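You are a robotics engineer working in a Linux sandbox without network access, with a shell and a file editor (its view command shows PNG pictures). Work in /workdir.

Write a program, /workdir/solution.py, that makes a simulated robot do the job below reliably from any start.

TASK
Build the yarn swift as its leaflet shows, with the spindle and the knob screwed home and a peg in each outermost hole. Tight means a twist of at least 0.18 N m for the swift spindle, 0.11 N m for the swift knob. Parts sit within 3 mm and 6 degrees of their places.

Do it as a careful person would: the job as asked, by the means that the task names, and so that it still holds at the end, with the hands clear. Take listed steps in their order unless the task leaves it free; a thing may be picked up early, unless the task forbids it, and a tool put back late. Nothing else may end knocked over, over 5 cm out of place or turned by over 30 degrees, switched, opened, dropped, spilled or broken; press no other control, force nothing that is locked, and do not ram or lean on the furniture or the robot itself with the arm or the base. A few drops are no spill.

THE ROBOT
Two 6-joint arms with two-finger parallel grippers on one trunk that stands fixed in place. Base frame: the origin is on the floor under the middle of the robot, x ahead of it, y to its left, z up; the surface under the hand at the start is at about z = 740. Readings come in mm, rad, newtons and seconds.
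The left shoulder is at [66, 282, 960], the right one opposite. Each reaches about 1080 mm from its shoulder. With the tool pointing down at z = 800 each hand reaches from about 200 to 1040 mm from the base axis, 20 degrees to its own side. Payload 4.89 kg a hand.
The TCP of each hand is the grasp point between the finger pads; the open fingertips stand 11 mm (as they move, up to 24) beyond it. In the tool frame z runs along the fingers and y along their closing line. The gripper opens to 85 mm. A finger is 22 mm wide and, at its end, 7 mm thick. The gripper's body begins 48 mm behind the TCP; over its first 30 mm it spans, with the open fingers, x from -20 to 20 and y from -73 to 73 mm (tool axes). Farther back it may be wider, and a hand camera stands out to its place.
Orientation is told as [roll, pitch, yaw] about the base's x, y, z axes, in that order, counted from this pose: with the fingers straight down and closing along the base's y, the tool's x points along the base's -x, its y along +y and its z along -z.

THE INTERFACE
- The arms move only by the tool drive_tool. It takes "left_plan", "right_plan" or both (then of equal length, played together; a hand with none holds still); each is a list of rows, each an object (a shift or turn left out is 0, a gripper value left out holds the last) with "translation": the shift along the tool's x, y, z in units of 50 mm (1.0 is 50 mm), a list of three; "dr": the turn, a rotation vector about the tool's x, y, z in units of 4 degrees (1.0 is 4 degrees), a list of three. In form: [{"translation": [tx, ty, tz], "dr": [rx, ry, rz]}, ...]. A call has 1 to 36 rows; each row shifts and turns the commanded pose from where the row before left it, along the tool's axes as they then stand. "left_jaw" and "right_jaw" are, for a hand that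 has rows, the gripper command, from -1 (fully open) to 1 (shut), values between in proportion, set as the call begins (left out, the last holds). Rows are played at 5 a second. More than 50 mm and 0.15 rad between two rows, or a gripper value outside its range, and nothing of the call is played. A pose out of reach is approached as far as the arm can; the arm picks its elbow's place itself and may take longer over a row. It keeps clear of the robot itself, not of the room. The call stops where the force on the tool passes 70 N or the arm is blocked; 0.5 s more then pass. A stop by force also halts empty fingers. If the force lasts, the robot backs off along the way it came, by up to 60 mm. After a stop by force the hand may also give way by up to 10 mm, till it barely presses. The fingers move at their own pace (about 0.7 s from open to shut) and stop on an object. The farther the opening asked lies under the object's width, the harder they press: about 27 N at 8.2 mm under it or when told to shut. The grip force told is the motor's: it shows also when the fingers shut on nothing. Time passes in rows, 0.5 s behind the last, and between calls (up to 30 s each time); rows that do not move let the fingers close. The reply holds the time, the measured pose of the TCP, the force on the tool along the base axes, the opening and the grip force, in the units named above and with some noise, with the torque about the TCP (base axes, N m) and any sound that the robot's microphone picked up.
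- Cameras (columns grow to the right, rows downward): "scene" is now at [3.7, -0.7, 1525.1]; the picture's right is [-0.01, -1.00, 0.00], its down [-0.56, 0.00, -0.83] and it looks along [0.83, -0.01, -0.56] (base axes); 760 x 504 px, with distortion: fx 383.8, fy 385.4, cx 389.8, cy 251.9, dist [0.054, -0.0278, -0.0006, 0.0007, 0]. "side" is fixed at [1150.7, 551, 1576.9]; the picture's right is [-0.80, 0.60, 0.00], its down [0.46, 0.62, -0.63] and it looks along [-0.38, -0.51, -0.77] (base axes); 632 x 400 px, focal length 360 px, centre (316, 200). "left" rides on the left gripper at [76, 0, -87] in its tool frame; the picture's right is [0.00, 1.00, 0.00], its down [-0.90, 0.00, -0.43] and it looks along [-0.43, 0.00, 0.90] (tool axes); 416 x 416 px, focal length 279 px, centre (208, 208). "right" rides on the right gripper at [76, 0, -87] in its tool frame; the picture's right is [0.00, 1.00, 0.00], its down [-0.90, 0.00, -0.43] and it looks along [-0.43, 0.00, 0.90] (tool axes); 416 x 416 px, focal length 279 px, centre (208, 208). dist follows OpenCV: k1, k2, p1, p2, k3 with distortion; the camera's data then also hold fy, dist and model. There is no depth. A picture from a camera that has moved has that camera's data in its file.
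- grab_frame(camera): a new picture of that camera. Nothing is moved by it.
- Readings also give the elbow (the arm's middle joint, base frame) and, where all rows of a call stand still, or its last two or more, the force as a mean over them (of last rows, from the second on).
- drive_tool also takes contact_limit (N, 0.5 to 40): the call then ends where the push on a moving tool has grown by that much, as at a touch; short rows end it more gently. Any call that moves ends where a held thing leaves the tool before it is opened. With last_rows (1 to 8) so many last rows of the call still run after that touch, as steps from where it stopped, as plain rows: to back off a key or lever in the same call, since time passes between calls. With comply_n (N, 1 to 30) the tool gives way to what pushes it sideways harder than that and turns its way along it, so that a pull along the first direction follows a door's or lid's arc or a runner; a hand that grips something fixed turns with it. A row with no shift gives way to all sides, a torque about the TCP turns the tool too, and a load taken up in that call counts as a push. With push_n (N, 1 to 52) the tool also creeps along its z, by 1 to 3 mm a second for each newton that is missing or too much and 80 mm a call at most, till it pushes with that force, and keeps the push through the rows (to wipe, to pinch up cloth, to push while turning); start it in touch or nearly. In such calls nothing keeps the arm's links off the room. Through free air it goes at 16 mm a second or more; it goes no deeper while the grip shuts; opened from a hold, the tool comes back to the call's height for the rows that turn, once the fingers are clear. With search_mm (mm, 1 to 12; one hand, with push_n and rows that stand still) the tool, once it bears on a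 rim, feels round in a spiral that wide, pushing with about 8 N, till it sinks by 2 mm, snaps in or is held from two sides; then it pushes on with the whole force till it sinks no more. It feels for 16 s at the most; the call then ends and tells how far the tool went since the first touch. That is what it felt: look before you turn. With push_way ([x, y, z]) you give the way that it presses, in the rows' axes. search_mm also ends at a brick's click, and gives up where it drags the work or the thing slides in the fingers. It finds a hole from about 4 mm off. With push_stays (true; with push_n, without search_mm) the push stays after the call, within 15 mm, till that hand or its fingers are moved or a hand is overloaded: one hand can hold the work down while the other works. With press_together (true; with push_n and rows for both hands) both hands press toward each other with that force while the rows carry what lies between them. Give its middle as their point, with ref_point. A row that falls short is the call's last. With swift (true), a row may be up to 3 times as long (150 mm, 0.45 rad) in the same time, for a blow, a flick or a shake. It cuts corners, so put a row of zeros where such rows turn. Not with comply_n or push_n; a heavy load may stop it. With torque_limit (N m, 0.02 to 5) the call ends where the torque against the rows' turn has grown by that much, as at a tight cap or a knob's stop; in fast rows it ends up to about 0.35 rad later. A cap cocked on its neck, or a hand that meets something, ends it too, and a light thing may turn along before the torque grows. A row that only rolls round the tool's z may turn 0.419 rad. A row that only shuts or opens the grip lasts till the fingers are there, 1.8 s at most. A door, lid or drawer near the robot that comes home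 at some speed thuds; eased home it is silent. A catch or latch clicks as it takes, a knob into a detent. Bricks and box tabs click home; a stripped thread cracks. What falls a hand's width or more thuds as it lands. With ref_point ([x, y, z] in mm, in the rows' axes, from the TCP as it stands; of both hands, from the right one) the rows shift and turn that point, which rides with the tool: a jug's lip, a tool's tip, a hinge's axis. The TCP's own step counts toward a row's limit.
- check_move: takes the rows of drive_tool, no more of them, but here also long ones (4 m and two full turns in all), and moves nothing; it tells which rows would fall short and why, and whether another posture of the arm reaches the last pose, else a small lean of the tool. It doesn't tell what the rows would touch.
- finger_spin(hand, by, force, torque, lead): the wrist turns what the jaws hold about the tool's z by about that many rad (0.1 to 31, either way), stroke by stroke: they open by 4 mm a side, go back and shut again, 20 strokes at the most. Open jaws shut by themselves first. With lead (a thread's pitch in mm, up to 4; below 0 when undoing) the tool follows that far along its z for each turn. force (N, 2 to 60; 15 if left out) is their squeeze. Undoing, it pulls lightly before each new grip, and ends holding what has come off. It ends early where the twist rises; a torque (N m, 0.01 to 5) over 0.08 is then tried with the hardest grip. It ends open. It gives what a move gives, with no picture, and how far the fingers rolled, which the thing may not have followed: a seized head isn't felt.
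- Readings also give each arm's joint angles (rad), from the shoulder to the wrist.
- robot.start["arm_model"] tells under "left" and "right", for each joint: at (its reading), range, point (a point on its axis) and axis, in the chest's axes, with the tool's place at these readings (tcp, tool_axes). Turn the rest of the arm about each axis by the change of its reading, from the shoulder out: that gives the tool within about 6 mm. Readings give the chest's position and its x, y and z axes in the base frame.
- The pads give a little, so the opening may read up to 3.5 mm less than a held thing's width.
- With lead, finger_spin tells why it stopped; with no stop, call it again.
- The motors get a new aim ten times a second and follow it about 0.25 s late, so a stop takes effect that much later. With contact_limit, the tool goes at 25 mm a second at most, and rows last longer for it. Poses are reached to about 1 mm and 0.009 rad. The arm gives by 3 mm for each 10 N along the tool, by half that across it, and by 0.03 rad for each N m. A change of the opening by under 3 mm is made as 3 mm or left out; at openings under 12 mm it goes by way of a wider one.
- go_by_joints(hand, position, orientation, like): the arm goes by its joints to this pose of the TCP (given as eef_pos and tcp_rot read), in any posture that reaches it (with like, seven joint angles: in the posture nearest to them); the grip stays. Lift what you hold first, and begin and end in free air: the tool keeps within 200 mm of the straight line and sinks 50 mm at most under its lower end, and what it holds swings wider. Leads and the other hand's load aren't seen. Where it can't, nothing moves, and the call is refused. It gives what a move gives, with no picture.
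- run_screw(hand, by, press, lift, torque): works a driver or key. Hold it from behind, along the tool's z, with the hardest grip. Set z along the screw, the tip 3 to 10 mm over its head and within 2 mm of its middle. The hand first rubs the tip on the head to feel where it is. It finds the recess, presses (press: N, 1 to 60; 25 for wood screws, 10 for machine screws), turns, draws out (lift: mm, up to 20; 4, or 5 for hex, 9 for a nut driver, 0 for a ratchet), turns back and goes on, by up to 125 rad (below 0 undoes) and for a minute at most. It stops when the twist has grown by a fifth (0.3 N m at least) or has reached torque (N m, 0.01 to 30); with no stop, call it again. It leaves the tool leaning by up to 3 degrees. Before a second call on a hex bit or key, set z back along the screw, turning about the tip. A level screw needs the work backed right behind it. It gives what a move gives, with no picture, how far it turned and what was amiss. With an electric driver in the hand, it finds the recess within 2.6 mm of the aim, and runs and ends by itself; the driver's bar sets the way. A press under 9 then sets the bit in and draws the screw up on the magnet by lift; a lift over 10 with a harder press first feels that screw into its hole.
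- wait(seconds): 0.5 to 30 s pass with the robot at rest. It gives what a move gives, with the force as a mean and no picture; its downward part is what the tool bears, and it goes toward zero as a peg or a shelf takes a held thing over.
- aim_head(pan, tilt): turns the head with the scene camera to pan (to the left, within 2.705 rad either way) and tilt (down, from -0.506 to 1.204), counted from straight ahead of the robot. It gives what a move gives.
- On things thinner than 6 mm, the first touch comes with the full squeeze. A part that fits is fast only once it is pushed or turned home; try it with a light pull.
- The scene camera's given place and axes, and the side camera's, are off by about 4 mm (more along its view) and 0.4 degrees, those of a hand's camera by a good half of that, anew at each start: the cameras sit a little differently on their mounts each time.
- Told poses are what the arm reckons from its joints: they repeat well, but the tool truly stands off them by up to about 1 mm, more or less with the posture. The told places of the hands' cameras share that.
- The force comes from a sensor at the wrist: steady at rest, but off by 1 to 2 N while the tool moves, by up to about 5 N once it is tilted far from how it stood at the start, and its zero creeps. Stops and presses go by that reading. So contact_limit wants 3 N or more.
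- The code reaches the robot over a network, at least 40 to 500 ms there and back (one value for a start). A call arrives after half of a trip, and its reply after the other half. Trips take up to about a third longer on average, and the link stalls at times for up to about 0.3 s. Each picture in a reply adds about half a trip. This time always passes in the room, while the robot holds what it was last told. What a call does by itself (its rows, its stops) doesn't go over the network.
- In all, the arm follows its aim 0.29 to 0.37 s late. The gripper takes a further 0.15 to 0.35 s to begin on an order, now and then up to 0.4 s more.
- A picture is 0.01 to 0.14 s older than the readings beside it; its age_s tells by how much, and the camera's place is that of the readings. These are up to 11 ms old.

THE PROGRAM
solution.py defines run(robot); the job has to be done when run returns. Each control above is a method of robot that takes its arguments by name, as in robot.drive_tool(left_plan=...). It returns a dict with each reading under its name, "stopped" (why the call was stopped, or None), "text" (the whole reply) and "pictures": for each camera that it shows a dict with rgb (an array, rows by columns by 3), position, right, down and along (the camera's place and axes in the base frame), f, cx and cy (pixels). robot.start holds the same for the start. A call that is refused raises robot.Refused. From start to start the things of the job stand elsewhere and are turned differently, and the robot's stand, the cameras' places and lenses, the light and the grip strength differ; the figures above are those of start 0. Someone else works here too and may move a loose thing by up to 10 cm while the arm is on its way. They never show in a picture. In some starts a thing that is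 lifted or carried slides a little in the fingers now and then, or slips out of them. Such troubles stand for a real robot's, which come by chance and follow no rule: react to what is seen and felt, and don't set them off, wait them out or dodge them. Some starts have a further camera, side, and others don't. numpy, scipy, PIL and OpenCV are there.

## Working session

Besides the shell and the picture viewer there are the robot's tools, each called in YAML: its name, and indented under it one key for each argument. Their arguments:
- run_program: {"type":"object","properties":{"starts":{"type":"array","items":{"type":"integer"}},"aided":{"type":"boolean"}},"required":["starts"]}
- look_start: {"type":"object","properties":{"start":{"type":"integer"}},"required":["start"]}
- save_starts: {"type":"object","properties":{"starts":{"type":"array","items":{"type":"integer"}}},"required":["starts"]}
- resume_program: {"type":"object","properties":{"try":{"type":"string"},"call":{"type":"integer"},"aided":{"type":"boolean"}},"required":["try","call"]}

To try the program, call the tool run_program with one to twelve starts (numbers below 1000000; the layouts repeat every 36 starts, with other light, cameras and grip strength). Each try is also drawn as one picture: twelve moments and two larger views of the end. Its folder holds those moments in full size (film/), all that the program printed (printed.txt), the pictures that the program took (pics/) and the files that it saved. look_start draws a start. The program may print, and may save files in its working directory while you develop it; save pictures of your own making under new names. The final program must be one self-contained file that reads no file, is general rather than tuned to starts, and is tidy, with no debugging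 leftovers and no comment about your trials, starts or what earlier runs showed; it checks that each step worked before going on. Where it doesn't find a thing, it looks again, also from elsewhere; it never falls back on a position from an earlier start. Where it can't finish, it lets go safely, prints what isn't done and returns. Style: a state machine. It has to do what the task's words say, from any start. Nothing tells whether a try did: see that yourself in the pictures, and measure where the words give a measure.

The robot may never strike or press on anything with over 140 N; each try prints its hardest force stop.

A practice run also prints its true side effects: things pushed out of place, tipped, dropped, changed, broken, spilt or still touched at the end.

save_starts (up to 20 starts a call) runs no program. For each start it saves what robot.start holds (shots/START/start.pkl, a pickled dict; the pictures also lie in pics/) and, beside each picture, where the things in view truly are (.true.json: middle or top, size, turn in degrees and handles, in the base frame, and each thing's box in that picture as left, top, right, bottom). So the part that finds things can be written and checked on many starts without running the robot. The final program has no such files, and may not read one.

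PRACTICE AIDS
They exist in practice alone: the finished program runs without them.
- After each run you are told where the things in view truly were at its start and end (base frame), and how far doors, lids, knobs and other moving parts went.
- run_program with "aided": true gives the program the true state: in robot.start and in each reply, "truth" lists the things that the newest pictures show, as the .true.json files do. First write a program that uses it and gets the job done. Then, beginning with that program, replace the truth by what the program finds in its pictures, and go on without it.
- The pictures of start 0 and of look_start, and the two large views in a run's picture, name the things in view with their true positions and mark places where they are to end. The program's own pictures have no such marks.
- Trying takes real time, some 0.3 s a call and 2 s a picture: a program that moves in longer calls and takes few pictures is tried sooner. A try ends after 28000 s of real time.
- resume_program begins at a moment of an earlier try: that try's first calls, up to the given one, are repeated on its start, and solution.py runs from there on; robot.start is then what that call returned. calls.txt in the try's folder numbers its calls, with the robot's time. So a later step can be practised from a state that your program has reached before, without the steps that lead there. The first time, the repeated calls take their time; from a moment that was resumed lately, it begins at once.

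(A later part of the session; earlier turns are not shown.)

```bash
cd /workdir && cat src/f_planning.py
```

```text
# --------------------------------------------------------------------------
# The scene, and planning grips and paths in it
# --------------------------------------------------------------------------

APPROACH = 45.0  # the straight stretch before a grip and after letting go
CARRY_HEIGHT = 38.0
CROSSWISE = pose(rotation=turn(UP * np.pi / 2)) @ FLIP


class Scene:
    """Where everything is believed to be. A pose of None means that it has to be looked for."""

    def __init__(self):
        self.board = Part("board", BOARD, pose((800, 100, BOARD_TOP - BOARD_SIZE[2] / 2)))
        self.holder, self.leaflet = Part("peg holder", HOLDER), Part("leaflet", LEAFLET)
        self.foot, self.cross_foot = Part("swift foot", SWIFT_FOOT), Part("cross foot", CROSS_FOOT)
        self.spindle, self.knob = Part("spindle", SPINDLE), Part("knob", KNOB)
        self.arms = [Part("arm", ARM) for _ in range(2)]
        self.washers = [Part("washer", WASHER) for _ in range(2)]
        self.pegs = [Part("peg", PEG) for _ in range(4)]
        self.parts = [self.foot, self.cross_foot, *self.arms, *self.pegs, self.spindle, *self.washers, self.knob]
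        self.built = []  # the parts that are in their places
        self.site = None  # the swift foot's place

    def things(self, *without):
        everything = [*self.parts, self.holder, self.board, self.leaflet]
        return [thing for thing in everything if thing.pose is not None and thing not in without]

    def loose(self):
        return [part for part in self.parts if part not in self.built]

    def in_holder(self, part):
        return part.shape is PEG and part.axis[2] > 0.95 and self.holder.distance(part.position - 42 * UP) < 0

    def room_at_site(self, site, shape, points):
        """How much nearer than it should a loose part (its points) is to where the swift will stand."""
        local = np.abs((points - site[..., None, :3, 3]) @ site[..., :3, :3])[..., :2]
        along, across = local.max(-1), local.min(-1)
        reach, margin = (172, 16) if shape in (WASHER, KNOB) else (120, 28)
        return np.hypot(np.maximum(along - reach, 0), np.maximum(across - 20, 0)).min(-1) - margin

    def in_the_way(self):
        """The loose parts that lie where the swift is to stand."""
        site = self.foot.pose if self.built else self.site
        return [part for part in self.loose() if part is not self.foot and part.shape is not PEG
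                and self.room_at_site(site, part.shape, carry(part.pose, part.shape.surface)) < 0]

    def choose_site(self):
        """A place on the board that both hands reach well and that calls for the least clearing."""
        sites = np.array([self.board.pose @ pose((x, y, 13.5), turn(UP * yaw * DEG))
                          for x, y, yaw in grid(range(-80, 41, 10), range(-130, 131, 10), range(0, 90, 15))])
        ends = carry(inverse(self.board.pose) @ sites, grid((-120, 120), (-20, 20), [0]))
        ends = np.concatenate([ends, carry(inverse(self.board.pose) @ sites @ CROSSWISE,
                                           grid((-120, 120), (-20, 20), [0]))], 1)
        sites = sites[np.all(np.abs(ends[..., :2]) < BOARD_SIZE[:2] / 2 - 8, (1, 2))]
        spots = carry(sites, np.vstack([[0, 0, 90], ring(PEG_RADIUS, 100, 4)]))
        tools = moved(np.broadcast_to(pose(rotation=TOOL_DOWN), (*spots.shape[:2], 4, 4)), spots)
        left, right = ((np.maximum(Posture(side, tools).stretch - 700, 0) / 110) ** 2 for side in (1, -1))
        cost = 2 * np.minimum(left, right)[:, 0] + 0.3 * (left + right)[:, 0] + np.minimum(left, right).mean(1)
        for part in self.loose():
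            if part.shape is PEG:
                cost += np.maximum(225 - norm(sites[:, :2, 3] - part.position[:2]), 0) / 15
            elif part is not self.foot:
                room = self.room_at_site(sites, part.shape, carry(part.pose, part.shape.surface))
                cost += np.where(room < 4, 3.0 if part.shape.is_bar else 2.0, 0.5 * np.exp(-np.abs(room) / 15))
        cost += 20 * (self.room_at_site(sites, HOLDER, carry(self.holder.pose, HOLDER.surface)) < 10)
        sites = [sites[cost.argmin()] @ pose(rotation=turn(UP * quarter * np.pi / 2)) for quarter in range(4)]
        self.site = max(sites, key=lambda site: site[:3, 0] @ self.foot.pose[:3, 0])

    def free_places(self, part, rotation):
        """A few poses, well apart, for putting the part aside turned like this: [(pose, cost)]."""
        spots = carry(self.board.pose, grid(range(-140, 141, 20), range(-340, 341, 20), [0])) * [1, 1, 0]
        poses = moved(np.broadcast_to(laid(part.shape, (0, 0), rotation, BOARD_TOP), (len(spots), 4, 4)), spots)
        points = carry(poses, part.shape.surface[::3])
        local = carry(inverse(self.board.pose), points.reshape(-1, 3)).reshape(points.shape)
        edge = (BOARD_SIZE[:2] / 2 - np.abs(local[..., :2])).min((1, 2)) + 60 * part.shape.is_bar
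        room = np.min([other.distance(points).min(-1) for other in self.things(part, self.board)], 0)
        if part is not self.foot:
            site = self.foot.pose if self.built else self.site
            room = np.minimum(room, self.room_at_site(site, part.shape, points) + 5)
        reach = sum(np.maximum(norm(spots[:, :2] - [60, 420 * side]) - 850, 0) for side in (1, -1))
        costs = 2 * np.exp(-room / 30) + 2 * np.exp(-edge / 25) + reach / 100 + norm((spots - part.position)[:, :2]) / 600
        costs[(room < 12) | (edge < 15)] = np.inf
        places = []
        while len(places) < 4 and np.isfinite(costs.min()):
            places.append((poses[costs.argmin()], costs.min()))
            costs[norm(spots - spots[costs.argmin()]) < 110] = np.inf
        return places


@dataclass
class Grip:
    """A part's pose in the tool frame, and its width between the pads."""
    at: np.ndarray
    width: float
    cost: float
    lean: float


@dataclass
class Move:
    """A hand takes a part by a grip, opened by so much, and brings it to a goal."""
    hand: Hand
    part: Part
    grip: Grip
    opening: float
    goal: np.ndarray
    cost: float


def grip_at(tip, along, closing, width, cost, lean):
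    """The grip whose fingers point along and end at tip, all in the part's frame."""
    return Grip(inverse(pose(tip - along * fingertip(width), axes(along, np.cross(closing, along)))), width, cost, lean)


def bar_grips(shape, rotation, leans=(0, 8, -8, 18, -18, 30, -30)):
    """The grips from above on a bar that is turned like this."""
    size, upright = shape.size, 2 if abs(rotation[2, 2]) > abs(rotation[2, 1]) else 1
    upper, closing = np.eye(3)[upright] * np.sign(rotation[2, upright]), np.eye(3)[3 - upright]
    deep = min(size[upright] - 2.5, 16)
    if upright == 1:
        holds = [(36, deep, 0), (60, deep, 1)]
    elif upper[2] > 0:
        holds = [(0, deep, 0), (20, deep - 2, 1), (45, deep - 4, 2), (70, deep - 4, 3)]
    else:
        holds = [(0, 9, 0), (35, deep - 2, 1), (60, deep - 4, 2)]
    return [grip_at(AHEAD * place + upper * (size[upright] / 2 - depth + 11 * np.sin(abs(lean))),
                    turn(closing * lean) @ -upper, way * closing, size[3 - upright], cost + abs(lean), lean)
            for offset, depth, cost in holds for place in {offset, -offset}
            for lean in np.array(leans) * DEG for way in (1, -1)]


def round_grips(shape, rotation):
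    """The grips from above, across the band, on a round part that is turned like this."""
    (low, high, width), axis = shape.band, rotation[:, 2]
    band = np.linspace(low, high, 29)[:, None] * UP
    level = bearing(rotation.T @ np.cross(axis, UP if abs(axis[2]) < 0.999 else AHEAD))
    tilt = angle_between(axis, UP) / DEG
    leans = np.unique(np.append(np.arange(-180, 180, 15), [8, -8, tilt, -tilt]).round()) * DEG
    stations = {PEG: (12, 0), SPINDLE: (-14.5, -10)}.get(shape, ((low + high) / 2,))
    grips = []
    for lean in leans:
        closings = [heading(level + i * 15 * DEG) for i in range(24)]
        closings = [closing for closing in closings if abs(rotation[2] @ closing) < 0.45
                    and rotation[2] @ turn(closing * lean) @ UP > 0.68]
        for station, depth, offset in grid(stations, (24, 14, 9, 6, 2.5, 1), (0, 5, -5) if lean else (0,)):
            if not closings:
                break
            along = turn(LEFT * lean) @ -UP
            tip = UP * station + along * depth + np.cross(LEFT, along) * offset
            grip = grip_at(tip, along, LEFT, width, 0, lean)
            touch = carry(grip.at, band) - UP * fingertip(width)
            overlap = (high - low) * np.mean((np.abs(touch[:, 0]) < 10) & (touch[:, 2] < 0) & (touch[:, 2] > -36))
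            bulk = gripper_spheres(width)
            bulk = bulk[bulk[:, 3] > 0]
            if overlap > 4 and (shape.distance(carry(inverse(grip.at), bulk[:, :3])) - bulk[:, 3]).min() > 2:
                cost = (1.5 * (1 - min(overlap, 24) / min(high - low, 24)) + abs(offset) / 25
                        + 0.03 * max(8 - depth, 0) + 0.01 * abs(station - stations[0]))
                grips += [Grip(grip.at @ pose(rotation=turn(UP * (np.pi / 2 - bearing(closing)))), width,
                               cost + 2 * abs(rotation[2] @ closing), lean) for closing in closings]
    return grips


def grips_on(part):
    return (bar_grips if part.shape.is_bar else round_grips)(part.shape, part.pose[:3, :3])


def goals_at(shape, places):
    """All the poses that are as good as these for a part of this shape; both are lists of (pose, cost)."""
    count = 2 if shape.is_bar else 24
    return [(at @ pose(rotation=turn(UP * 2 * np.pi * i / count)), cost) for at, cost in places for i in range(count)]


class Planner:
    def __init__(self, scene, hands):
        self.scene, self.hands = scene, hands
        self.tried = []  # (hand, tool pose) of each grip and hold so far

    def other(self, hand):
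        return self.hands[hand is self.hands[0]]

    def room(self, hand, tools, gap, *without):
        return clearance(*hand.spheres(tools, gap), self.scene.things(*without), 25.0)

    def staleness(self, hand, tools):
        """A cost on poses that the hand has tried before, so that a new try goes another way."""
        return sum(1.5 * ((norm(tools[:, :3, 3] - tool[:3, 3]) < 20) & (norm(tools[:, :3, 0] - tool[:3, 0]) < 0.4))
                   for who, tool in self.tried if who is hand)

    def cramp(self, hand, tools, gap, width, part):
        """The cost of the tight places for fingers that come to these poses and shut; inf where they can't."""
        tools = np.asarray(tools)
        ways = np.stack([backed(tools, back) for back in (0, 9, 20, 32, APPROACH)], 1)
        sides = np.minimum(self.room(hand, ways, gap, part, self.scene.board).min(-1),
                           self.room(hand, tools, width, part, self.scene.board))
        below = clearance(*hand.spheres(tools, width), [self.scene.board], 25.0)
        possible = (np.minimum(sides, below) > 0.9) & Posture(hand.side, ways).reachable.all(-1)
        return np.where(possible, np.exp(-sides / 4) + 0.5 * np.exp(-below / 2), np.inf)

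    def picks(self, hand, part, grips):
        """The grips by which the hand can take the part, cheapest first: (cost, grip, opening)."""
        tools = np.array([part.pose @ inverse(grip.at) for grip in grips])
        costs = Posture(hand.side, tools).strain() + [grip.cost for grip in grips] + self.staleness(hand, tools)
        order = [i for i in np.argsort(costs) if np.isfinite(costs[i])]
        for start in range(0, len(order), 40):
            batch, width = order[start:start + 40], grips[0].width
            cramps = np.array([self.cramp(hand, tools[batch], width + extra, width, part) + penalty
                               for extra, penalty in ((16, 0), (8, 0.5))])
            for i, cramp in zip(batch, cramps.T):
                if np.isfinite(cramp.min()):
                    yield costs[i], cramp.min(), grips[i], width + (16, 8)[cramp.argmin()]

    def delivery(self, hand, part, grip, goals, rise, start):
        """The cheapest of the goals (pose, cost) for a part that is held by this grip: (cost, pose)."""
        tools = np.array([goal for goal, _ in goals]) @ inverse(grip.at)
        posture = Posture(hand.side, tools)
        costs = (posture.strain() + [cost for _, cost in goals] + 0.15 * np.abs(posture.roll - start)
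                 + 3 * np.abs(tools[:, 2, 1]) * (not part.shape.is_bar))
        costs[~Posture(hand.side, moved(tools, UP * rise)).reachable | (tools[:, 2, 2] > -0.66)] = np.inf
        order = [i for i in np.argsort(costs)[:24] if np.isfinite(costs[i])]
        if not order:
            return np.inf, None
        above = np.stack([moved(tools[order], UP * height) for height in np.arange(10, rise + 10, 12)], 1)
        costs = costs[order] + self.cramp(hand, tools[order], grip.width + 10, grip.width, part)
        costs[self.room(hand, above, grip.width, part).min(-1) < 2] = np.inf
        return costs.min(), goals[order[costs.argmin()]][0]

    def move(self, part, goals, rise, grips, hands=None):
        """The best way to bring a part by one of the grips down onto one of the goals from this height, or None."""
        ups = np.array([goal[2, :3] for goal, _ in goals]).reshape(-1, 3)
        grips = [grip for grip in grips if np.any(ups @ grip.at[2, :3] < -0.66)]
        best = Move(None, part, None, 0, None, np.inf)
        for hand in (hands or self.hands) if grips else []:
            for cost, cramp, grip, opening in itertools.islice(self.picks(hand, part, grips), 50):
                if cost >= best.cost:
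                    break
                roll = Posture(hand.side, part.pose @ inverse(grip.at)).roll
                rest, goal = self.delivery(hand, part, grip, goals, rise, roll)
                if cost + cramp + rest < best.cost:
                    best = Move(hand, part, grip, opening, goal, cost + cramp + rest)
        return best if best.hand else None

    def handover(self, part, goals):
        """Two moves that turn a bar over: one hand holds it upright, the other takes it by the other face."""
        here, shape, options = part.pose, part.shape, []
        for giver, end, shift in itertools.product(self.hands, (1, -1), (0, 150, -150)):
            taker, face = self.other(giver), LEFT * giver.side * np.sign(here[2, 2])
            upright = pose((self.scene.board.position[0] - 90, shift, 900 + shape.size[0] / 2), axes(face, UP * end))
            part.pose = here
            give = self.move(part, [(upright, 0)], 10, bar_grips(shape, here[:3, :3], (45, -45)), [giver])
            if give:
                tool, part.pose = upright @ inverse(give.grip.at), upright
                grips = [grip for grip in bar_grips(shape, goals[0][0][:3, :3], (45, -45))
                         for other in [upright @ inverse(grip.at)] if abs(other[2, 3] - tool[2, 3]) > 50
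                         and self.apart(taker, other, grip.width + 16, giver.spheres(tool, grip.width)) > 14]
                take = self.move(part, goals, CARRY_HEIGHT, grips, [taker])
                options += [(give.cost + take.cost, (give, take))] if take else []
        part.pose = here
        return min(options, key=first, default=(0, None))[1]

    def hindrance(self, part):
        """A loose part that leans on this one, or else the nearest that may keep the fingers from it."""
        raised = np.vstack([carry(moved(part.pose, UP * rise), part.shape.surface) for rise in (5, 15, 30)])
        rooms = {other: min(other.distance(raised).min(),
                            min(Part("", part.shape, moved(part.pose, UP * rise)).distance(
                                carry(other.pose, other.shape.surface)).min() for rise in (5, 15, 30)))
                 for other in self.scene.loose() if other is not part and not self.scene.in_holder(other)}
        return min(rooms.items(), key=lambda item: item[1], default=(None, np.inf))

    def apart(self, hand, tools, gap, spheres):
        """The room between the hand's arm at these poses and those spheres."""
        points, radii = hand.spheres(tools, gap)
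        mine, theirs = (np.flatnonzero((r > 0) | (np.arange(len(r)) % 7 == 0)) for r in (radii, spheres[1]))
        points, radii = points[..., mine, :], radii[mine]
        room = np.full(points.shape[:-2], 100.0)
        low, high = points.reshape(-1, 3).min(0) - 170, points.reshape(-1, 3).max(0) + 170
        for middle, radius in zip(spheres[0][theirs], spheres[1][theirs]):
            if np.all((middle > low) & (middle < high)):
                room = np.minimum(room, (norm(points - middle) - radii).min(-1) - radius)
        return room

    def is_clear(self, hand, tool):
        """Whether the hand, with what it holds, has room at this pose."""
        points = carry(tool @ hand.grip, hand.held.shape.surface)
        return min(self.room(hand, tool, hand.gap, hand.held),
                   clearance(points, 0.0, self.scene.things(hand.held))) > 12

    def path(self, hand, end, gap):
        """Waypoints of the lowest clear way to a tool pose, or None."""
        start, held = hand.aim, hand.held
        inward = unit([60, 420 * hand.side, 0] - end[:3, 3] * [1, 1, 0]), unit(-start[:3, 3] * [1, 1, 0])
        routes = [[end]]
        for rise, pull in grid((0, 20, 45, 75, 110, 150, 200), (0, 70)):
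            height = max(start[2, 3], end[2, 3]) + rise
            routes.append([moved(start, UP * (height - start[2, 3]) + pull * inward[1]),
                           moved(end, UP * (height - end[2, 3]) + pull * inward[0]), end])
        for margin, route in itertools.product((12.0, 5.0), routes):
            tools = [start]
            for waypoint in route:
                tools += sweep(hand.side, tools[-1], waypoint, 12, 0.06)
            tools = np.array(tools)
            posture = Posture(hand.side, tools)
            if not np.all(posture.reachable | (posture.stretch <= posture.stretch[0]) & ~posture.reachable[0]):
                continue
            room = self.room(hand, tools, gap, held)
            if held:
                room = np.minimum(room, clearance(carry(tools @ hand.grip, held.shape.surface), 0.0,
                                                  self.scene.things(held), 25.0))
            room = np.minimum(room, self.apart(hand, tools, gap, self.other(hand).spheres()) - 8)
            needed = margin
            for i in (0, -1):
                away = norm(tools[:, :2, 3] - tools[i, :2, 3]) + 100 * norm(tools[:, :3, 0] - tools[i, :3, 0])
                needed = np.minimum(needed, min(room[i], margin) - 1.5 + 0.3 * away)
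            if np.all(room >= needed) and room[-1] > 0:
                return [w for w, before in zip(route, [start] + route) if np.abs(w - before).max() > 1e-6] or [end]
        return None

    def viewpoints(self, hand, points, distance, count, without=(), slant=0.0):
        """Tool poses, far apart, from which the hand's camera sees these points: (cost, poses)."""
        middle = points.mean(0)
        outward = unit((middle - [60, 420 * hand.side, 0]) * [1, 1, 0])
        ray = CAMERA_MOUNT[:3, :3] @ [0, np.sin(slant), np.cos(slant)]
        tools, costs = [], []
        for azimuth, lean, scale in grid(range(-180, 180, 30), (0, 15, 30), (1, 1.25, 1.6)):
            rotation = turn(np.cross(outward, UP) * lean * DEG) @ turn(UP * azimuth * DEG) @ TOOL_DOWN
            tools.append(pose(middle - rotation @ (CAMERA_MOUNT[:3, 3] + ray * distance * scale), rotation))
            costs.append(1.5 * (scale - 1) + abs(azimuth) / 900)
        tools = np.array(tools)
        eyes = (tools @ CAMERA_MOUNT)[:, :3, 3]
        steps = np.cumsum(np.linspace(3, 10, 20))
        rays = points[:, None] + steps[:, None] * unit(eyes[:, None] - points)[:, :, None]
        local = (points - eyes[:, None]) @ (tools @ CAMERA_MOUNT)[:, :3, :3]
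        right, down = np.moveaxis(local[..., :2] / local[..., 2:], -1, 0)
        hidden = ((clearance(rays, 0.0, self.scene.things(*without), 1.0) < 0)
                  | (np.abs(right) > 0.7) | (down < -0.7) | (down > 0.3))
        costs = costs + Posture(hand.side, tools).strain() + 4 * hidden.mean(-1)
        costs[self.room(hand, tools, WIDEST) < 14] = np.inf
        chosen, total = [], 0.0
        for _ in range(count):
            best = costs.argmin()
            chosen.append(tools[best])
            total += costs[best]
            costs = costs + 3 * np.maximum(1 - angle_between(eyes - middle, eyes[best] - middle) / (45 * DEG), 0)
        rolls = Posture(hand.side, chosen).roll
        order = np.argsort(rolls * np.sign(rolls.mean() - Posture(hand.side, hand.aim).roll + 1e-6))
        return total, [chosen[i] for i in order]

    def hold(self, hand, screwing):
        """Where the shut hand can press a foot down while the other hand spins at that pose: (cost, pose)."""
        foot, tools, tip = self.scene.foot.pose, [], gripper_spheres(0.0)
        tip = tip[tip[:, 3] == 0, :3]
        for quarter, azimuth, lean, roll in grid(range(4), (0, 45, -45, 75, -75, 90, -90), (45, 52, 58), range(4)):
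            outward = foot[:3, :3] @ heading(quarter * np.pi / 2)
            away = turn(UP * azimuth * DEG) @ outward
            along = -away * np.sin(lean * DEG) - UP * np.cos(lean * DEG)
            rotation = axes(along, away) @ turn(UP * roll * np.pi / 2)
            heights = tip @ rotation[2]
            lowest = tip[heights < heights.min() + 0.1].mean(0)
            spot = foot[:3, 3] + 103 * outward + 13 * np.sin(azimuth * DEG) * np.cross(UP, outward) + 9 * UP
            tools.append(pose(spot - rotation @ lowest, rotation))
        tools = np.array(tools)
        tools = tools[Posture(hand.side, tools).reachable & Posture(hand.side, backed(tools, 70)).reachable]
        if not len(tools):
            return np.inf, None
        spinning = self.other(hand).spheres([screwing @ pose(rotation=turn(UP * i * np.pi / 6)) for i in range(12)], 50)
        spinning = spinning[0].reshape(-1, 3), np.tile(spinning[1], 12)
        ways = np.stack([backed(moved(tools, 4 * UP), back) for back in (-4, 10, 25, 45, 70)], 1)
        room = np.minimum(self.room(hand, ways, 0.0, self.scene.foot, self.scene.cross_foot).min(-1),
                          self.apart(hand, tools, 0.0, spinning) - 6)
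        posture = Posture(hand.side, tools)
        sideways = np.sum(tools[:, :3, 2] * posture.across, -1)
        costs = np.where(room > 3, posture.strain() + 4 * np.exp(-room / 8) + 2 * sideways ** 4, np.inf)
        costs = costs + self.staleness(hand, tools)
        return costs.min(), tools[costs.argmin()]

    def turning(self, arms, change):
        """A hand and a pose from which it can grip one of the arms and turn them like this."""
        options = []
        for hand, arm, place, way in itertools.product(self.hands, arms, (85, -85), (1, -1)):
            tool = pose(arm.position + place * arm.pose[:3, 0] + UP * (fingertip(30) - 4),
                        axes(-UP, way * arm.pose[:3, 0]))
            cost = Posture(hand.side, [tool, change @ tool]).strain().sum() + self.cramp(hand, [tool], 46, 30, arm)[0]
            options.append((cost, hand, tool))
        cost, hand, tool = min(options, key=first)
        if not np.isfinite(cost):
            raise Setback("there is no room to turn the arms")
        return hand, tool
```

```bash
cd /workdir && cat src/g_skills.py
```

```text
# --------------------------------------------------------------------------
# Skills: looking, picking, placing and screwing
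# --------------------------------------------------------------------------

NUDGES = [np.zeros((1, 3)), ring(1.1, 0, 6), ring(2.1, 0, 11)]  # tried in turn where a part does not go in


@dataclass
class Seat:
    """A part's place on the part that carries it, or on the board if there is none.

    Coming down, the part meets its hole or notch at the height entry and is let go at the height drop.
    With feel, the carrier stands firm enough for the hand to feel round for the hole.
    """
    carrier: Part
    offset: np.ndarray
    entry: float = 0.0
    drop: float = 0.0
    feel: bool = False

    @property
    def pose(self):
        return self.carrier.pose @ self.offset if self.carrier else self.offset

    def goals(self, shape):
        return goals_at(shape, [(moved(self.pose, UP * self.drop), 0.0)])


class Worker:
    def __init__(self, robot):
        self.robot, self.scene = robot, Scene()
        self.hands = [Hand(robot, "left", 1), Hand(robot, "right", -1)]
        self.planner = Planner(self.scene, self.hands)
        self.pressing = None  # the hand that holds the feet down

    # Moving

    @staticmethod
    def rest_pose(hand):
        return pose((480, 400 * hand.side, 1020), TOOL_DOWN)

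    def is_parked(self, hand):
        return norm(hand.tool[:3, 3] - self.rest_pose(hand)[:3, 3]) < 10

    def park(self, hand):
        if not self.is_parked(hand):
            self.go(hand, self.rest_pose(hand))

    def go(self, hand, end, gap=None):
        """Takes the hand through free air, with the narrower of its two gaps."""
        narrow = hand.gap if gap is None else min(gap, hand.gap)
        route = self.planner.path(hand, end, narrow)
        if route is None:
            raise Setback(f"there is no clear way for the {hand.name} hand")
        hand.drive(*route, step=25 if hand.held else 45, gap=gap if narrow < hand.gap - 1 else None)
        if norm(hand.tool[:3, 3] - end[:3, 3]) > 2:
            hand.drive(end)
        if norm(hand.tool[:3, 3] - end[:3, 3]) > 5:
            raise Setback(f"the {hand.name} hand fell short")
        if gap is not None and gap > hand.gap + 1:
            hand.set_gap(gap)

    def travel(self, hand, end, gap=None):
        other = self.planner.other(hand)
        if other is not self.pressing and not other.held:
            self.park(other)
        self.go(hand, end, gap)

    # Looking

    def picture(self, hand):
        reply = self.robot.grab_frame(camera=hand.name)
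        return View(reply["pictures"][hand.name], hand.camera, self.scene.board, hand)

    def pictures_from(self, hand, tools):
        views = []
        for tool in tools:
            self.travel(hand, tool, None if hand.held else WIDEST)
            views.append(self.picture(hand))
        return views

    def look_at(self, part, count=2):
        """Close pictures of a part, by the hand that sees it best."""
        distance = 250 if part.shape.is_bar else 215 if part.shape is PEG else 190
        if part.shape.is_bar:
            points = carry(part.pose, grid((-0.5, 0, 0.5), (-0.5, 0.5), [0]) * part.shape.size)
        else:
            points = carry(part.pose, part.shape.surface[::len(part.shape.surface) // 12])
        points += (part.position + 2 * UP) - points.mean(0)
        options = [(*self.planner.viewpoints(hand, points, distance, count, [part], -0.2 * part.shape.is_bar), hand)
                   for hand in self.hands]
        cost, tools, hand = min(options, key=lambda option: option[0] + 0.7 * self.is_parked(option[2]))
        if not np.isfinite(cost):
            raise Setback(f"the {part.name} lies where the hands cannot look at it", part)
        return self.pictures_from(hand, tools)

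    def overview(self, hand, variant=0):
        """Pictures from above of the hand's half of the board; each variant looks from elsewhere."""
        tools = []
        for x, y in ((-110, 330), (90, 330), (90, 110), (-110, 110)):
            point = self.scene.board.position + [x, y * hand.side, 0]
            for lean in range(15 * (x > 0), 50, 8):
                rotation = turn(LEFT * -lean * DEG) @ turn(UP * variant * 1.1 * hand.side) @ TOOL_DOWN
                eye = CAMERA_MOUNT[:3, 3] + (400 - 20 * variant) * CAMERA_MOUNT[:3, :3] @ unit([0, -0.22, 1])
                tool = pose(point - rotation @ eye, rotation)
                if Posture(hand.side, tool).reachable and self.planner.room(hand, tool, WIDEST) > 20:
                    tools.append(tool)
                    break
        return self.pictures_from(hand, tools)

    def calibrate(self, hand, views):
        """Learns how the hand's camera really sits, from a bar seen from five sides."""
        scene = self.scene
        for shape in (ARM, CROSS_FOOT)[::hand.side]:
            target = Part("bar", shape)
            if search(target, views, [], scene.board) > 0.7 and abs(target.axis[2]) > 0.99:
                break
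        else:
            raise Setback("no bar lies flat for checking the camera")
        target.pose = rested(target, scene.board)
        tools = []
        for azimuth, back, height in ((-100, 30, 165), (-50, 90, 215), (0, 30, 165), (50, 90, 215), (100, 30, 165)):
            options = [pose(target.position + [-back - more, 0, height], turn(UP * azimuth * DEG) @ TOOL_DOWN)
                       for more in (0, 40, 80)]
            tools += [tool for tool in options if Posture(hand.side, tool).reachable][:1]
        if fit([target], self.pictures_from(hand, tools), (), RESTING, (10, 8, 5, 3, 2, 2), hand.camera) < 0.7:
            hand.camera.correction = np.eye(4)
            raise Setback(f"the {hand.name} camera could not be checked")

    def find_missing(self, views):
        """Looks for the parts whose places are not known, on the board and on top of other things."""
        scene = self.scene
        for part in scene.loose():
            finds = []
            for lift in (0, 20, 45, 70) if part.pose is None else ():
                finds.append((search(part, views, scene.things(scene.leaflet), scene.board, lift), part.pose))
                if finds[-1][0] > 0.72:
                    break
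            if finds:
                part.pose = max(finds, key=first)[1]

    def survey(self, views=None):
        """Brings the whole scene up to date."""
        scene = self.scene
        for variant in (0, 1, -1):
            views = views or [view for hand in self.hands for view in self.overview(hand, variant)]
            if scene.built and self.refit_swift(views) < GOOD_FIT:
                self.find_swift(views)
            for part in scene.loose():
                if part.pose is not None and self.refit(part, best_views(views, part.position)) < GOOD_FIT:
                    part.pose = None
            if scene.holder.pose is not None:
                self.refit(scene.holder, best_views(views, scene.holder.position))
            self.find_missing(views)
            missing = [part for part in scene.parts if part.pose is None]
            if not missing:
                return views
            views = None
        raise Setback(f"the {missing[0].name} is nowhere to be seen")

    def others(self, *parts):
        scene = self.scene
        return scene.things(scene.leaflet, scene.board, *parts, *(hand.held for hand in self.hands))

    def refit(self, part, views, *without):
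        """Fits a part that should lie as it did, within a few mm of where it is believed to be."""
        return fit([part], views, self.others(part, *without), (3, 3, *RESTING[2:5], 0.05), (8, 5, 3, 2))

    def refit_swift(self, views):
        """Fits what is built: the feet with what is fast on them, then the arms, which turn freely."""
        foot, built = self.scene.foot, self.scene.built
        turning, before = [part for part in built if part.shape in (ARM, PEG)], foot.position
        trial = [Part(part.name, part.shape, moved(part.pose, UP * (rested(foot, self.scene.board)[2, 3] - before[2])))
                 for part in built if part not in turning]
        score = fit(trial, views, self.others(*built) + turning, (15, 15, 0.2, *RESTING[3:]))
        if score < GOOD_FIT - 0.1:
            return score
        change = trial[0].pose @ inverse(foot.pose)
        for part in built:
            part.pose = moved(part.pose, trial[0].position - before) if part in turning else change @ part.pose
        poses, trials = [part.pose for part in turning], []
        for angle in np.array([0, 8, -8, 16, -16, 26, -26, 38, -38]) * DEG if turning else ():
            for part, at in zip(turning, poses):
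                part.pose = turned(at, turn(UP * angle), foot.position)
            trials.append((fit(turning, views, self.others(), (0.005, 0.005, *RESTING[2:])),
                           [part.pose for part in turning]))
            if trials[-1][0] > 0.65:
                break
        for part, at in zip(turning, max(trials, key=first)[1] if trials else ()):
            part.pose = at
        return score

    def find_swift(self, views):
        """Looks for what is built, should it have been moved as a whole."""
        scene, trials = self.scene, []
        poses, cells = [part.pose for part in scene.built], work_area(scene.board)
        for shape, height in ((SWIFT_FOOT, 18), (ARM, 72)):
            known = [part for part in scene.loose() if part.pose is not None]
            image = colour_map(views, shape.colour, cells, [BOARD_TOP + height], known)
            for x, y, yaw in peaks(image, cells, *shape.size[:2], np.arange(0, np.pi, 3 * DEG), 3):
                change = turned(np.eye(4), turn(UP * wrap(yaw - bearing(poses[0][:3, 0]), np.pi / 2)), poses[0][:3, 3])
                for part, at in zip(scene.built, poses):
                    part.pose = moved(change @ at, [x - poses[0][0, 3], y - poses[0][1, 3], 0])
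                trials.append((self.refit_swift(views), [part.pose for part in scene.built]))
        score, found = max(trials, key=first, default=(0.0, poses))
        for part, at in zip(scene.built, found if score > GOOD_FIT else poses):
            part.pose = at

    def locate(self, part):
        """Finds out from close by how a loose part lies."""
        scene = self.scene
        for _ in range(4):
            if part.pose is None:
                self.survey()
            views, before = self.look_at(part, 3 if part.shape in (SPINDLE, KNOB) else 2), part.pose
            lift = max(carry(before, part.shape.surface)[:, 2].min() - ground(scene.board, part.position), 0)
            yaw = bearing(before[:3, 0] if part.shape.is_bar else before[:3, 2])
            score = recognise(part, views, self.others(part), scene.board,
                              carry(before, part.shape.middle[None])[0], yaw, lift)
            if score > GOOD_FIT + 0.1 and norm(part.position - before[:3, 3]) < 20:
                return
            if score < GOOD_FIT + 0.1:
                search(part, views, self.others(part), scene.board)
        raise Setback(f"the {part.name} could not be made out", part)

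    def height_in_seat(self, part, seat, views, heights=(0.0,)):
        """How far above its seat the part is seen to sit, or None if it is not there or is askew."""
        trials = []
        for height in {*heights, seat.entry / 2, seat.entry}:
            trial = Part(part.name, part.shape, moved(seat.pose, UP * height))
            trials.append((fit([trial], views, self.others(part), (2, 2, 5, 0.04, 0.04, 0.04), (6, 4, 3, 2)), trial))
        score, best = max(trials, key=first)
        error = best.position - seat.pose[:3, 3]
        askew = angle_between(best.axis, seat.pose[:3, 2]) > (2.5 if part.shape.is_bar else 8) * DEG
        if score > GOOD_FIT and norm(error[:2]) < (5 if part.shape in (SPINDLE, PEG) else 2.5) and not askew:
            return error[2]
        return None

    # Picking and placing

    def grasp(self, move):
        """Checks once more that the part is there, and shuts the fingers on it."""
        hand, part, grip = move.hand, move.part, move.grip
        self.planner.tried.append((hand, part.pose @ inverse(grip.at)))
        self.travel(hand, backed(part.pose @ inverse(grip.at), APPROACH), move.opening)
        seen = Part(part.name, part.shape, part.pose)
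        score = fit([seen], [self.picture(hand)], self.others(part), (0.4, 0.4, 0.4, 1e-5, 1e-5, 0.02), (8, 5, 3, 2))
        if score < GOOD_FIT - 0.1 or norm(seen.position - part.position) > 5:
            raise Setback(f"the {part.name} is not where it was")
        part.pose = moved(seen.pose, UP * (part.position[2] - seen.position[2]))
        tool = part.pose @ inverse(grip.at)
        hand.drive(backed(tool, 30))
        if hand.drive(tool, step=4, contact_limit=6) and norm(hand.tool[:3, 3] - tool[:3, 3]) > 2:
            hand.drive(backed(tool, APPROACH), step=15)
            raise Setback(f"the fingers met something on their way to the {part.name}")
        hand.set_gap(0)
        if not -3.5 < hand.gap - grip.width < 2.5:
            hand.set_gap(move.opening)
            hand.drive(backed(tool, APPROACH), step=15)
            raise Setback(f"the fingers did not get the {part.name} right")
        held = inverse(hand.tool) @ part.pose
        held[1, 3] = grip.at[1, 3]
        hand.take(part, pose(held[:3, 3], grip.at[:3, :3]))

    def pick(self, move):
        self.grasp(move)
        self.lift(move.hand)

    def turn_over(self, give, take):
        self.pick(give)
        self.travel(give.hand, give.goal @ inverse(give.hand.grip))
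        self.refit_grip(give.hand, self.picture(give.hand))
        self.grasp(take)
        self.release(give.hand)
        self.put_down(take.hand, take.goal)

    def lift(self, hand):
        """Raises the held part to where it can be carried, and off the spindle if it is on it."""
        part, spindle = hand.held, self.scene.spindle
        rise = CARRY_HEIGHT
        if spindle in self.scene.built and norm((part.position - spindle.position)[:2]) < 25:
            rise = max(spindle.position[2] + 60 - carry(part.pose, part.shape.surface)[:, 2].min(), 10)
        hand.drive(moved(hand.aim, UP * rise), step=10)

    def refit_grip(self, hand, view):
        """Sees how the held part sits; it may have slid along the pads or swung between them."""
        part, rotation = hand.held, hand.tool[:3, :3]
        trial = Part(part.name, part.shape, hand.tool @ hand.taken)
        score = fit([trial], [view], (), (1.5, 0.7, 0.4, 0.005, 0.015, 0.005), frame=rotation @ hand.level)
        at, slid = trial.pose if score > GOOD_FIT - 0.1 else part.pose, []
        for slide, angle in ((0, 0), (5, 0), (10, 0), (0, 12), (0, -12), (5, 25), (5, -25)) if score < 0.8 else ():
            trial.pose = moved(turned(part.pose, turn(rotation[:, 1] * angle * DEG), hand.tool[:3, 3]), -UP * slide)
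            slid.append((fit([trial], [view], (), (2.5, 0.7, 4, 0.005, 0.08, 0.005),
                             frame=axes(UP, np.cross(rotation[:, 1], UP))), trial.pose))
        if slid and max(map(first, slid)) > max(score + 0.08, GOOD_FIT + 0.1):
            at = max(slid, key=first)[1]
            hand.taken = inverse(hand.tool) @ at
        hand.grip, part.pose = inverse(hand.tool) @ at, at

    def sight(self, hand, seat, hover):
        """From over the seat, sees where the held part and the seat are to each other."""
        back, across = unit(hover[:3, 0] * [1, 1, 0]), unit(hover[:3, 1] * [1, 1, 0])
        asides = [moved(hover, -ahead * back + side * across + UP * 10)
                  for ahead, side in ((55, 40), (55, -40), (0, 55), (0, -55), (-50, 0))]
        asides = [tool for tool in asides if Posture(hand.side, tool).reachable and self.planner.is_clear(hand, tool)]
        views = self.pictures_from(hand, asides[:1] + [hover])
        self.refit_grip(hand, views[-1])
        if self.refit_swift(views) < GOOD_FIT - 0.1 and hand.held.shape is not PEG:
            raise Setback("the swift is not where it was")
        if hand.held.shape is PEG:
            arm = Part("arm", ARM, seat.carrier.pose)
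            if fit([arm], views, self.others(seat.carrier), (1.5, 1.5, 1, 0.003, 0.02, 0.02), (5, 3, 2)) < GOOD_FIT:
                raise Setback("the arm is not where it was")
            return arm.pose @ seat.offset
        return seat.pose

    def aim_at(self, hand, at):
        """Brings the held part to a pose, its lower end as exactly as the arm's steps allow."""
        hand.drive(at @ inverse(hand.grip), step=10)
        end = np.array([[0, 0, hand.held.shape.surface[:, 2].min()]])
        for _ in range(2):
            error = (carry(at, end) - carry(hand.held.pose, end))[0] * [1, 1, 0]
            if np.abs(error).max() > 0.55:
                hand.drive(moved(hand.aim, np.round(error)))

    def lower(self, hand, height, step):
        """Goes straight down till the held part is at this height or touches; tells whether it touched."""
        way = hand.held.position[2] - height
        return way > 0.5 and hand.drive(moved(hand.aim, -UP * way), step=step, contact_limit=4)

    def come_down(self, hand, seat, level):
        """Lowers the held part from just over its seat, whose height is level; tells whether it went in."""
        part, depth = hand.held, seat.entry - seat.drop
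        if not self.lower(hand, level + max(seat.entry - 6, seat.drop - 1), 1.0):
            self.lower(hand, level + (seat.drop - 1 if seat.drop else -4), 2.0)
        if seat.feel and (depth < 6 or part.position[2] > level + seat.drop + 3):
            hand.press_down(8, search_mm=4)
        return part.position[2] < level + seat.drop + min(depth / 2, 3)

    def set_in(self, hand, seat, goal):
        """Brings the held part down into its seat, turned as in goal."""
        part = hand.held
        twist = pose(rotation=seat.pose[:3, :3].T @ goal[:3, :3])
        for nudges in NUDGES:
            hover = moved(seat.pose @ twist, UP * max(seat.entry + 22, CARRY_HEIGHT)) @ inverse(hand.grip)
            at = self.sight(hand, seat, hover) @ twist
            tool = moved(at, UP * (seat.drop + 2)) @ inverse(hand.grip)
            if not Posture(hand.side, tool).reachable or self.planner.room(hand, tool, hand.gap, part) < -2:
                raise Setback(f"the {part.name} has shifted too far in the fingers")
            for nudge in nudges[:1] if seat.feel else nudges:
                self.aim_at(hand, moved(at, UP * (seat.entry + 4) + nudge))
                if self.come_down(hand, seat, at[2, 3]):
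                    return
                hand.drive(moved(hand.aim, UP * (at[2, 3] + seat.entry + 4 - part.position[2])), step=8)
        raise Setback(f"the {part.name} does not go into its place")

    def release(self, hand):
        part, width = hand.held, hand.gap
        inside = fingertip(width) - carry(hand.grip, part.shape.surface[::3])[:, 2].min()
        hand.let_go(width + 10)
        self.withdraw(hand, min(max(inside + 10, 25), 75))

    def withdraw(self, hand, distance):
        hand.drive(backed(hand.aim, distance), step=15)

    def put_down(self, hand, goal):
        part = hand.held
        self.travel(hand, moved(goal, UP * CARRY_HEIGHT) @ inverse(hand.grip))
        self.refit_grip(hand, self.picture(hand))
        hand.drive(moved(goal, UP * 9) @ inverse(hand.grip), step=10)
        self.lower(hand, goal[2, 3] - 8, 1.5)
        self.release(hand)
        part.pose = goal

    # Screwing

    def press_feet(self, hand, tool):
        above = moved(tool, 4 * UP)
        self.planner.tried.append((hand, tool))
        self.travel(hand, backed(above, 70), 0.0)
        self.pressing = hand
        hand.drive(backed(above, 20), step=15)
        if hand.drive(above, step=4, contact_limit=5) or not hand.drive(moved(tool, -6 * UP), step=1.5, contact_limit=4):
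            raise Setback("the fingers did not come down on the foot")
        hand.press_down(15, rows=8, push_stays=True)

    def free_feet(self):
        hand, self.pressing = self.pressing, None
        if hand:
            hand.drive(moved(hand.aim, 5 * UP), backed(moved(hand.aim, 5 * UP), 70), step=15)
            self.park(hand)

    def screw(self, part, depth, lead, torque, undo=False):
        """One hand holds the feet while the other turns the part down; tells whether it came tight.

        The fingertips reach depth below the part's middle.
        """
        scene, width = self.scene, part.shape.band[2]

        def place():
            return np.append(scene.foot.position[:2], part.position[2] - depth + fingertip(width))

        options = []
        for hand in self.hands:
            tool = with_roll(hand.side, place(), -UP, 0.0)
            cost, press = self.planner.hold(self.planner.other(hand), tool)
            options.append((cost + Posture(hand.side, backed(tool, APPROACH)).strain(), hand, tool, press))
        cost, hand, tool, press = min(options, key=first)
        if not np.isfinite(cost):
            raise Setback(f"there is no room to hold the feet and turn the {part.name}")
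        self.press_feet(self.planner.other(hand), press)
        self.travel(hand, backed(tool, 65), width + 16)
        self.refit_swift([self.picture(hand)])
        tool = pose(place(), tool[:3, :3])
        hand.drive(backed(tool, 35))
        if hand.drive(tool, step=4, contact_limit=6):
            self.withdraw(hand, 65)
            raise Setback(f"the fingers met something on their way to the {part.name}")
        if undo:
            hand.spin(-4 * np.pi, -lead, 0.5)
        tight = any(hand.spin(by, lead, torque) for by in (28, 20, 14))
        self.withdraw(hand, 75)
        self.free_feet()
        return tight
```

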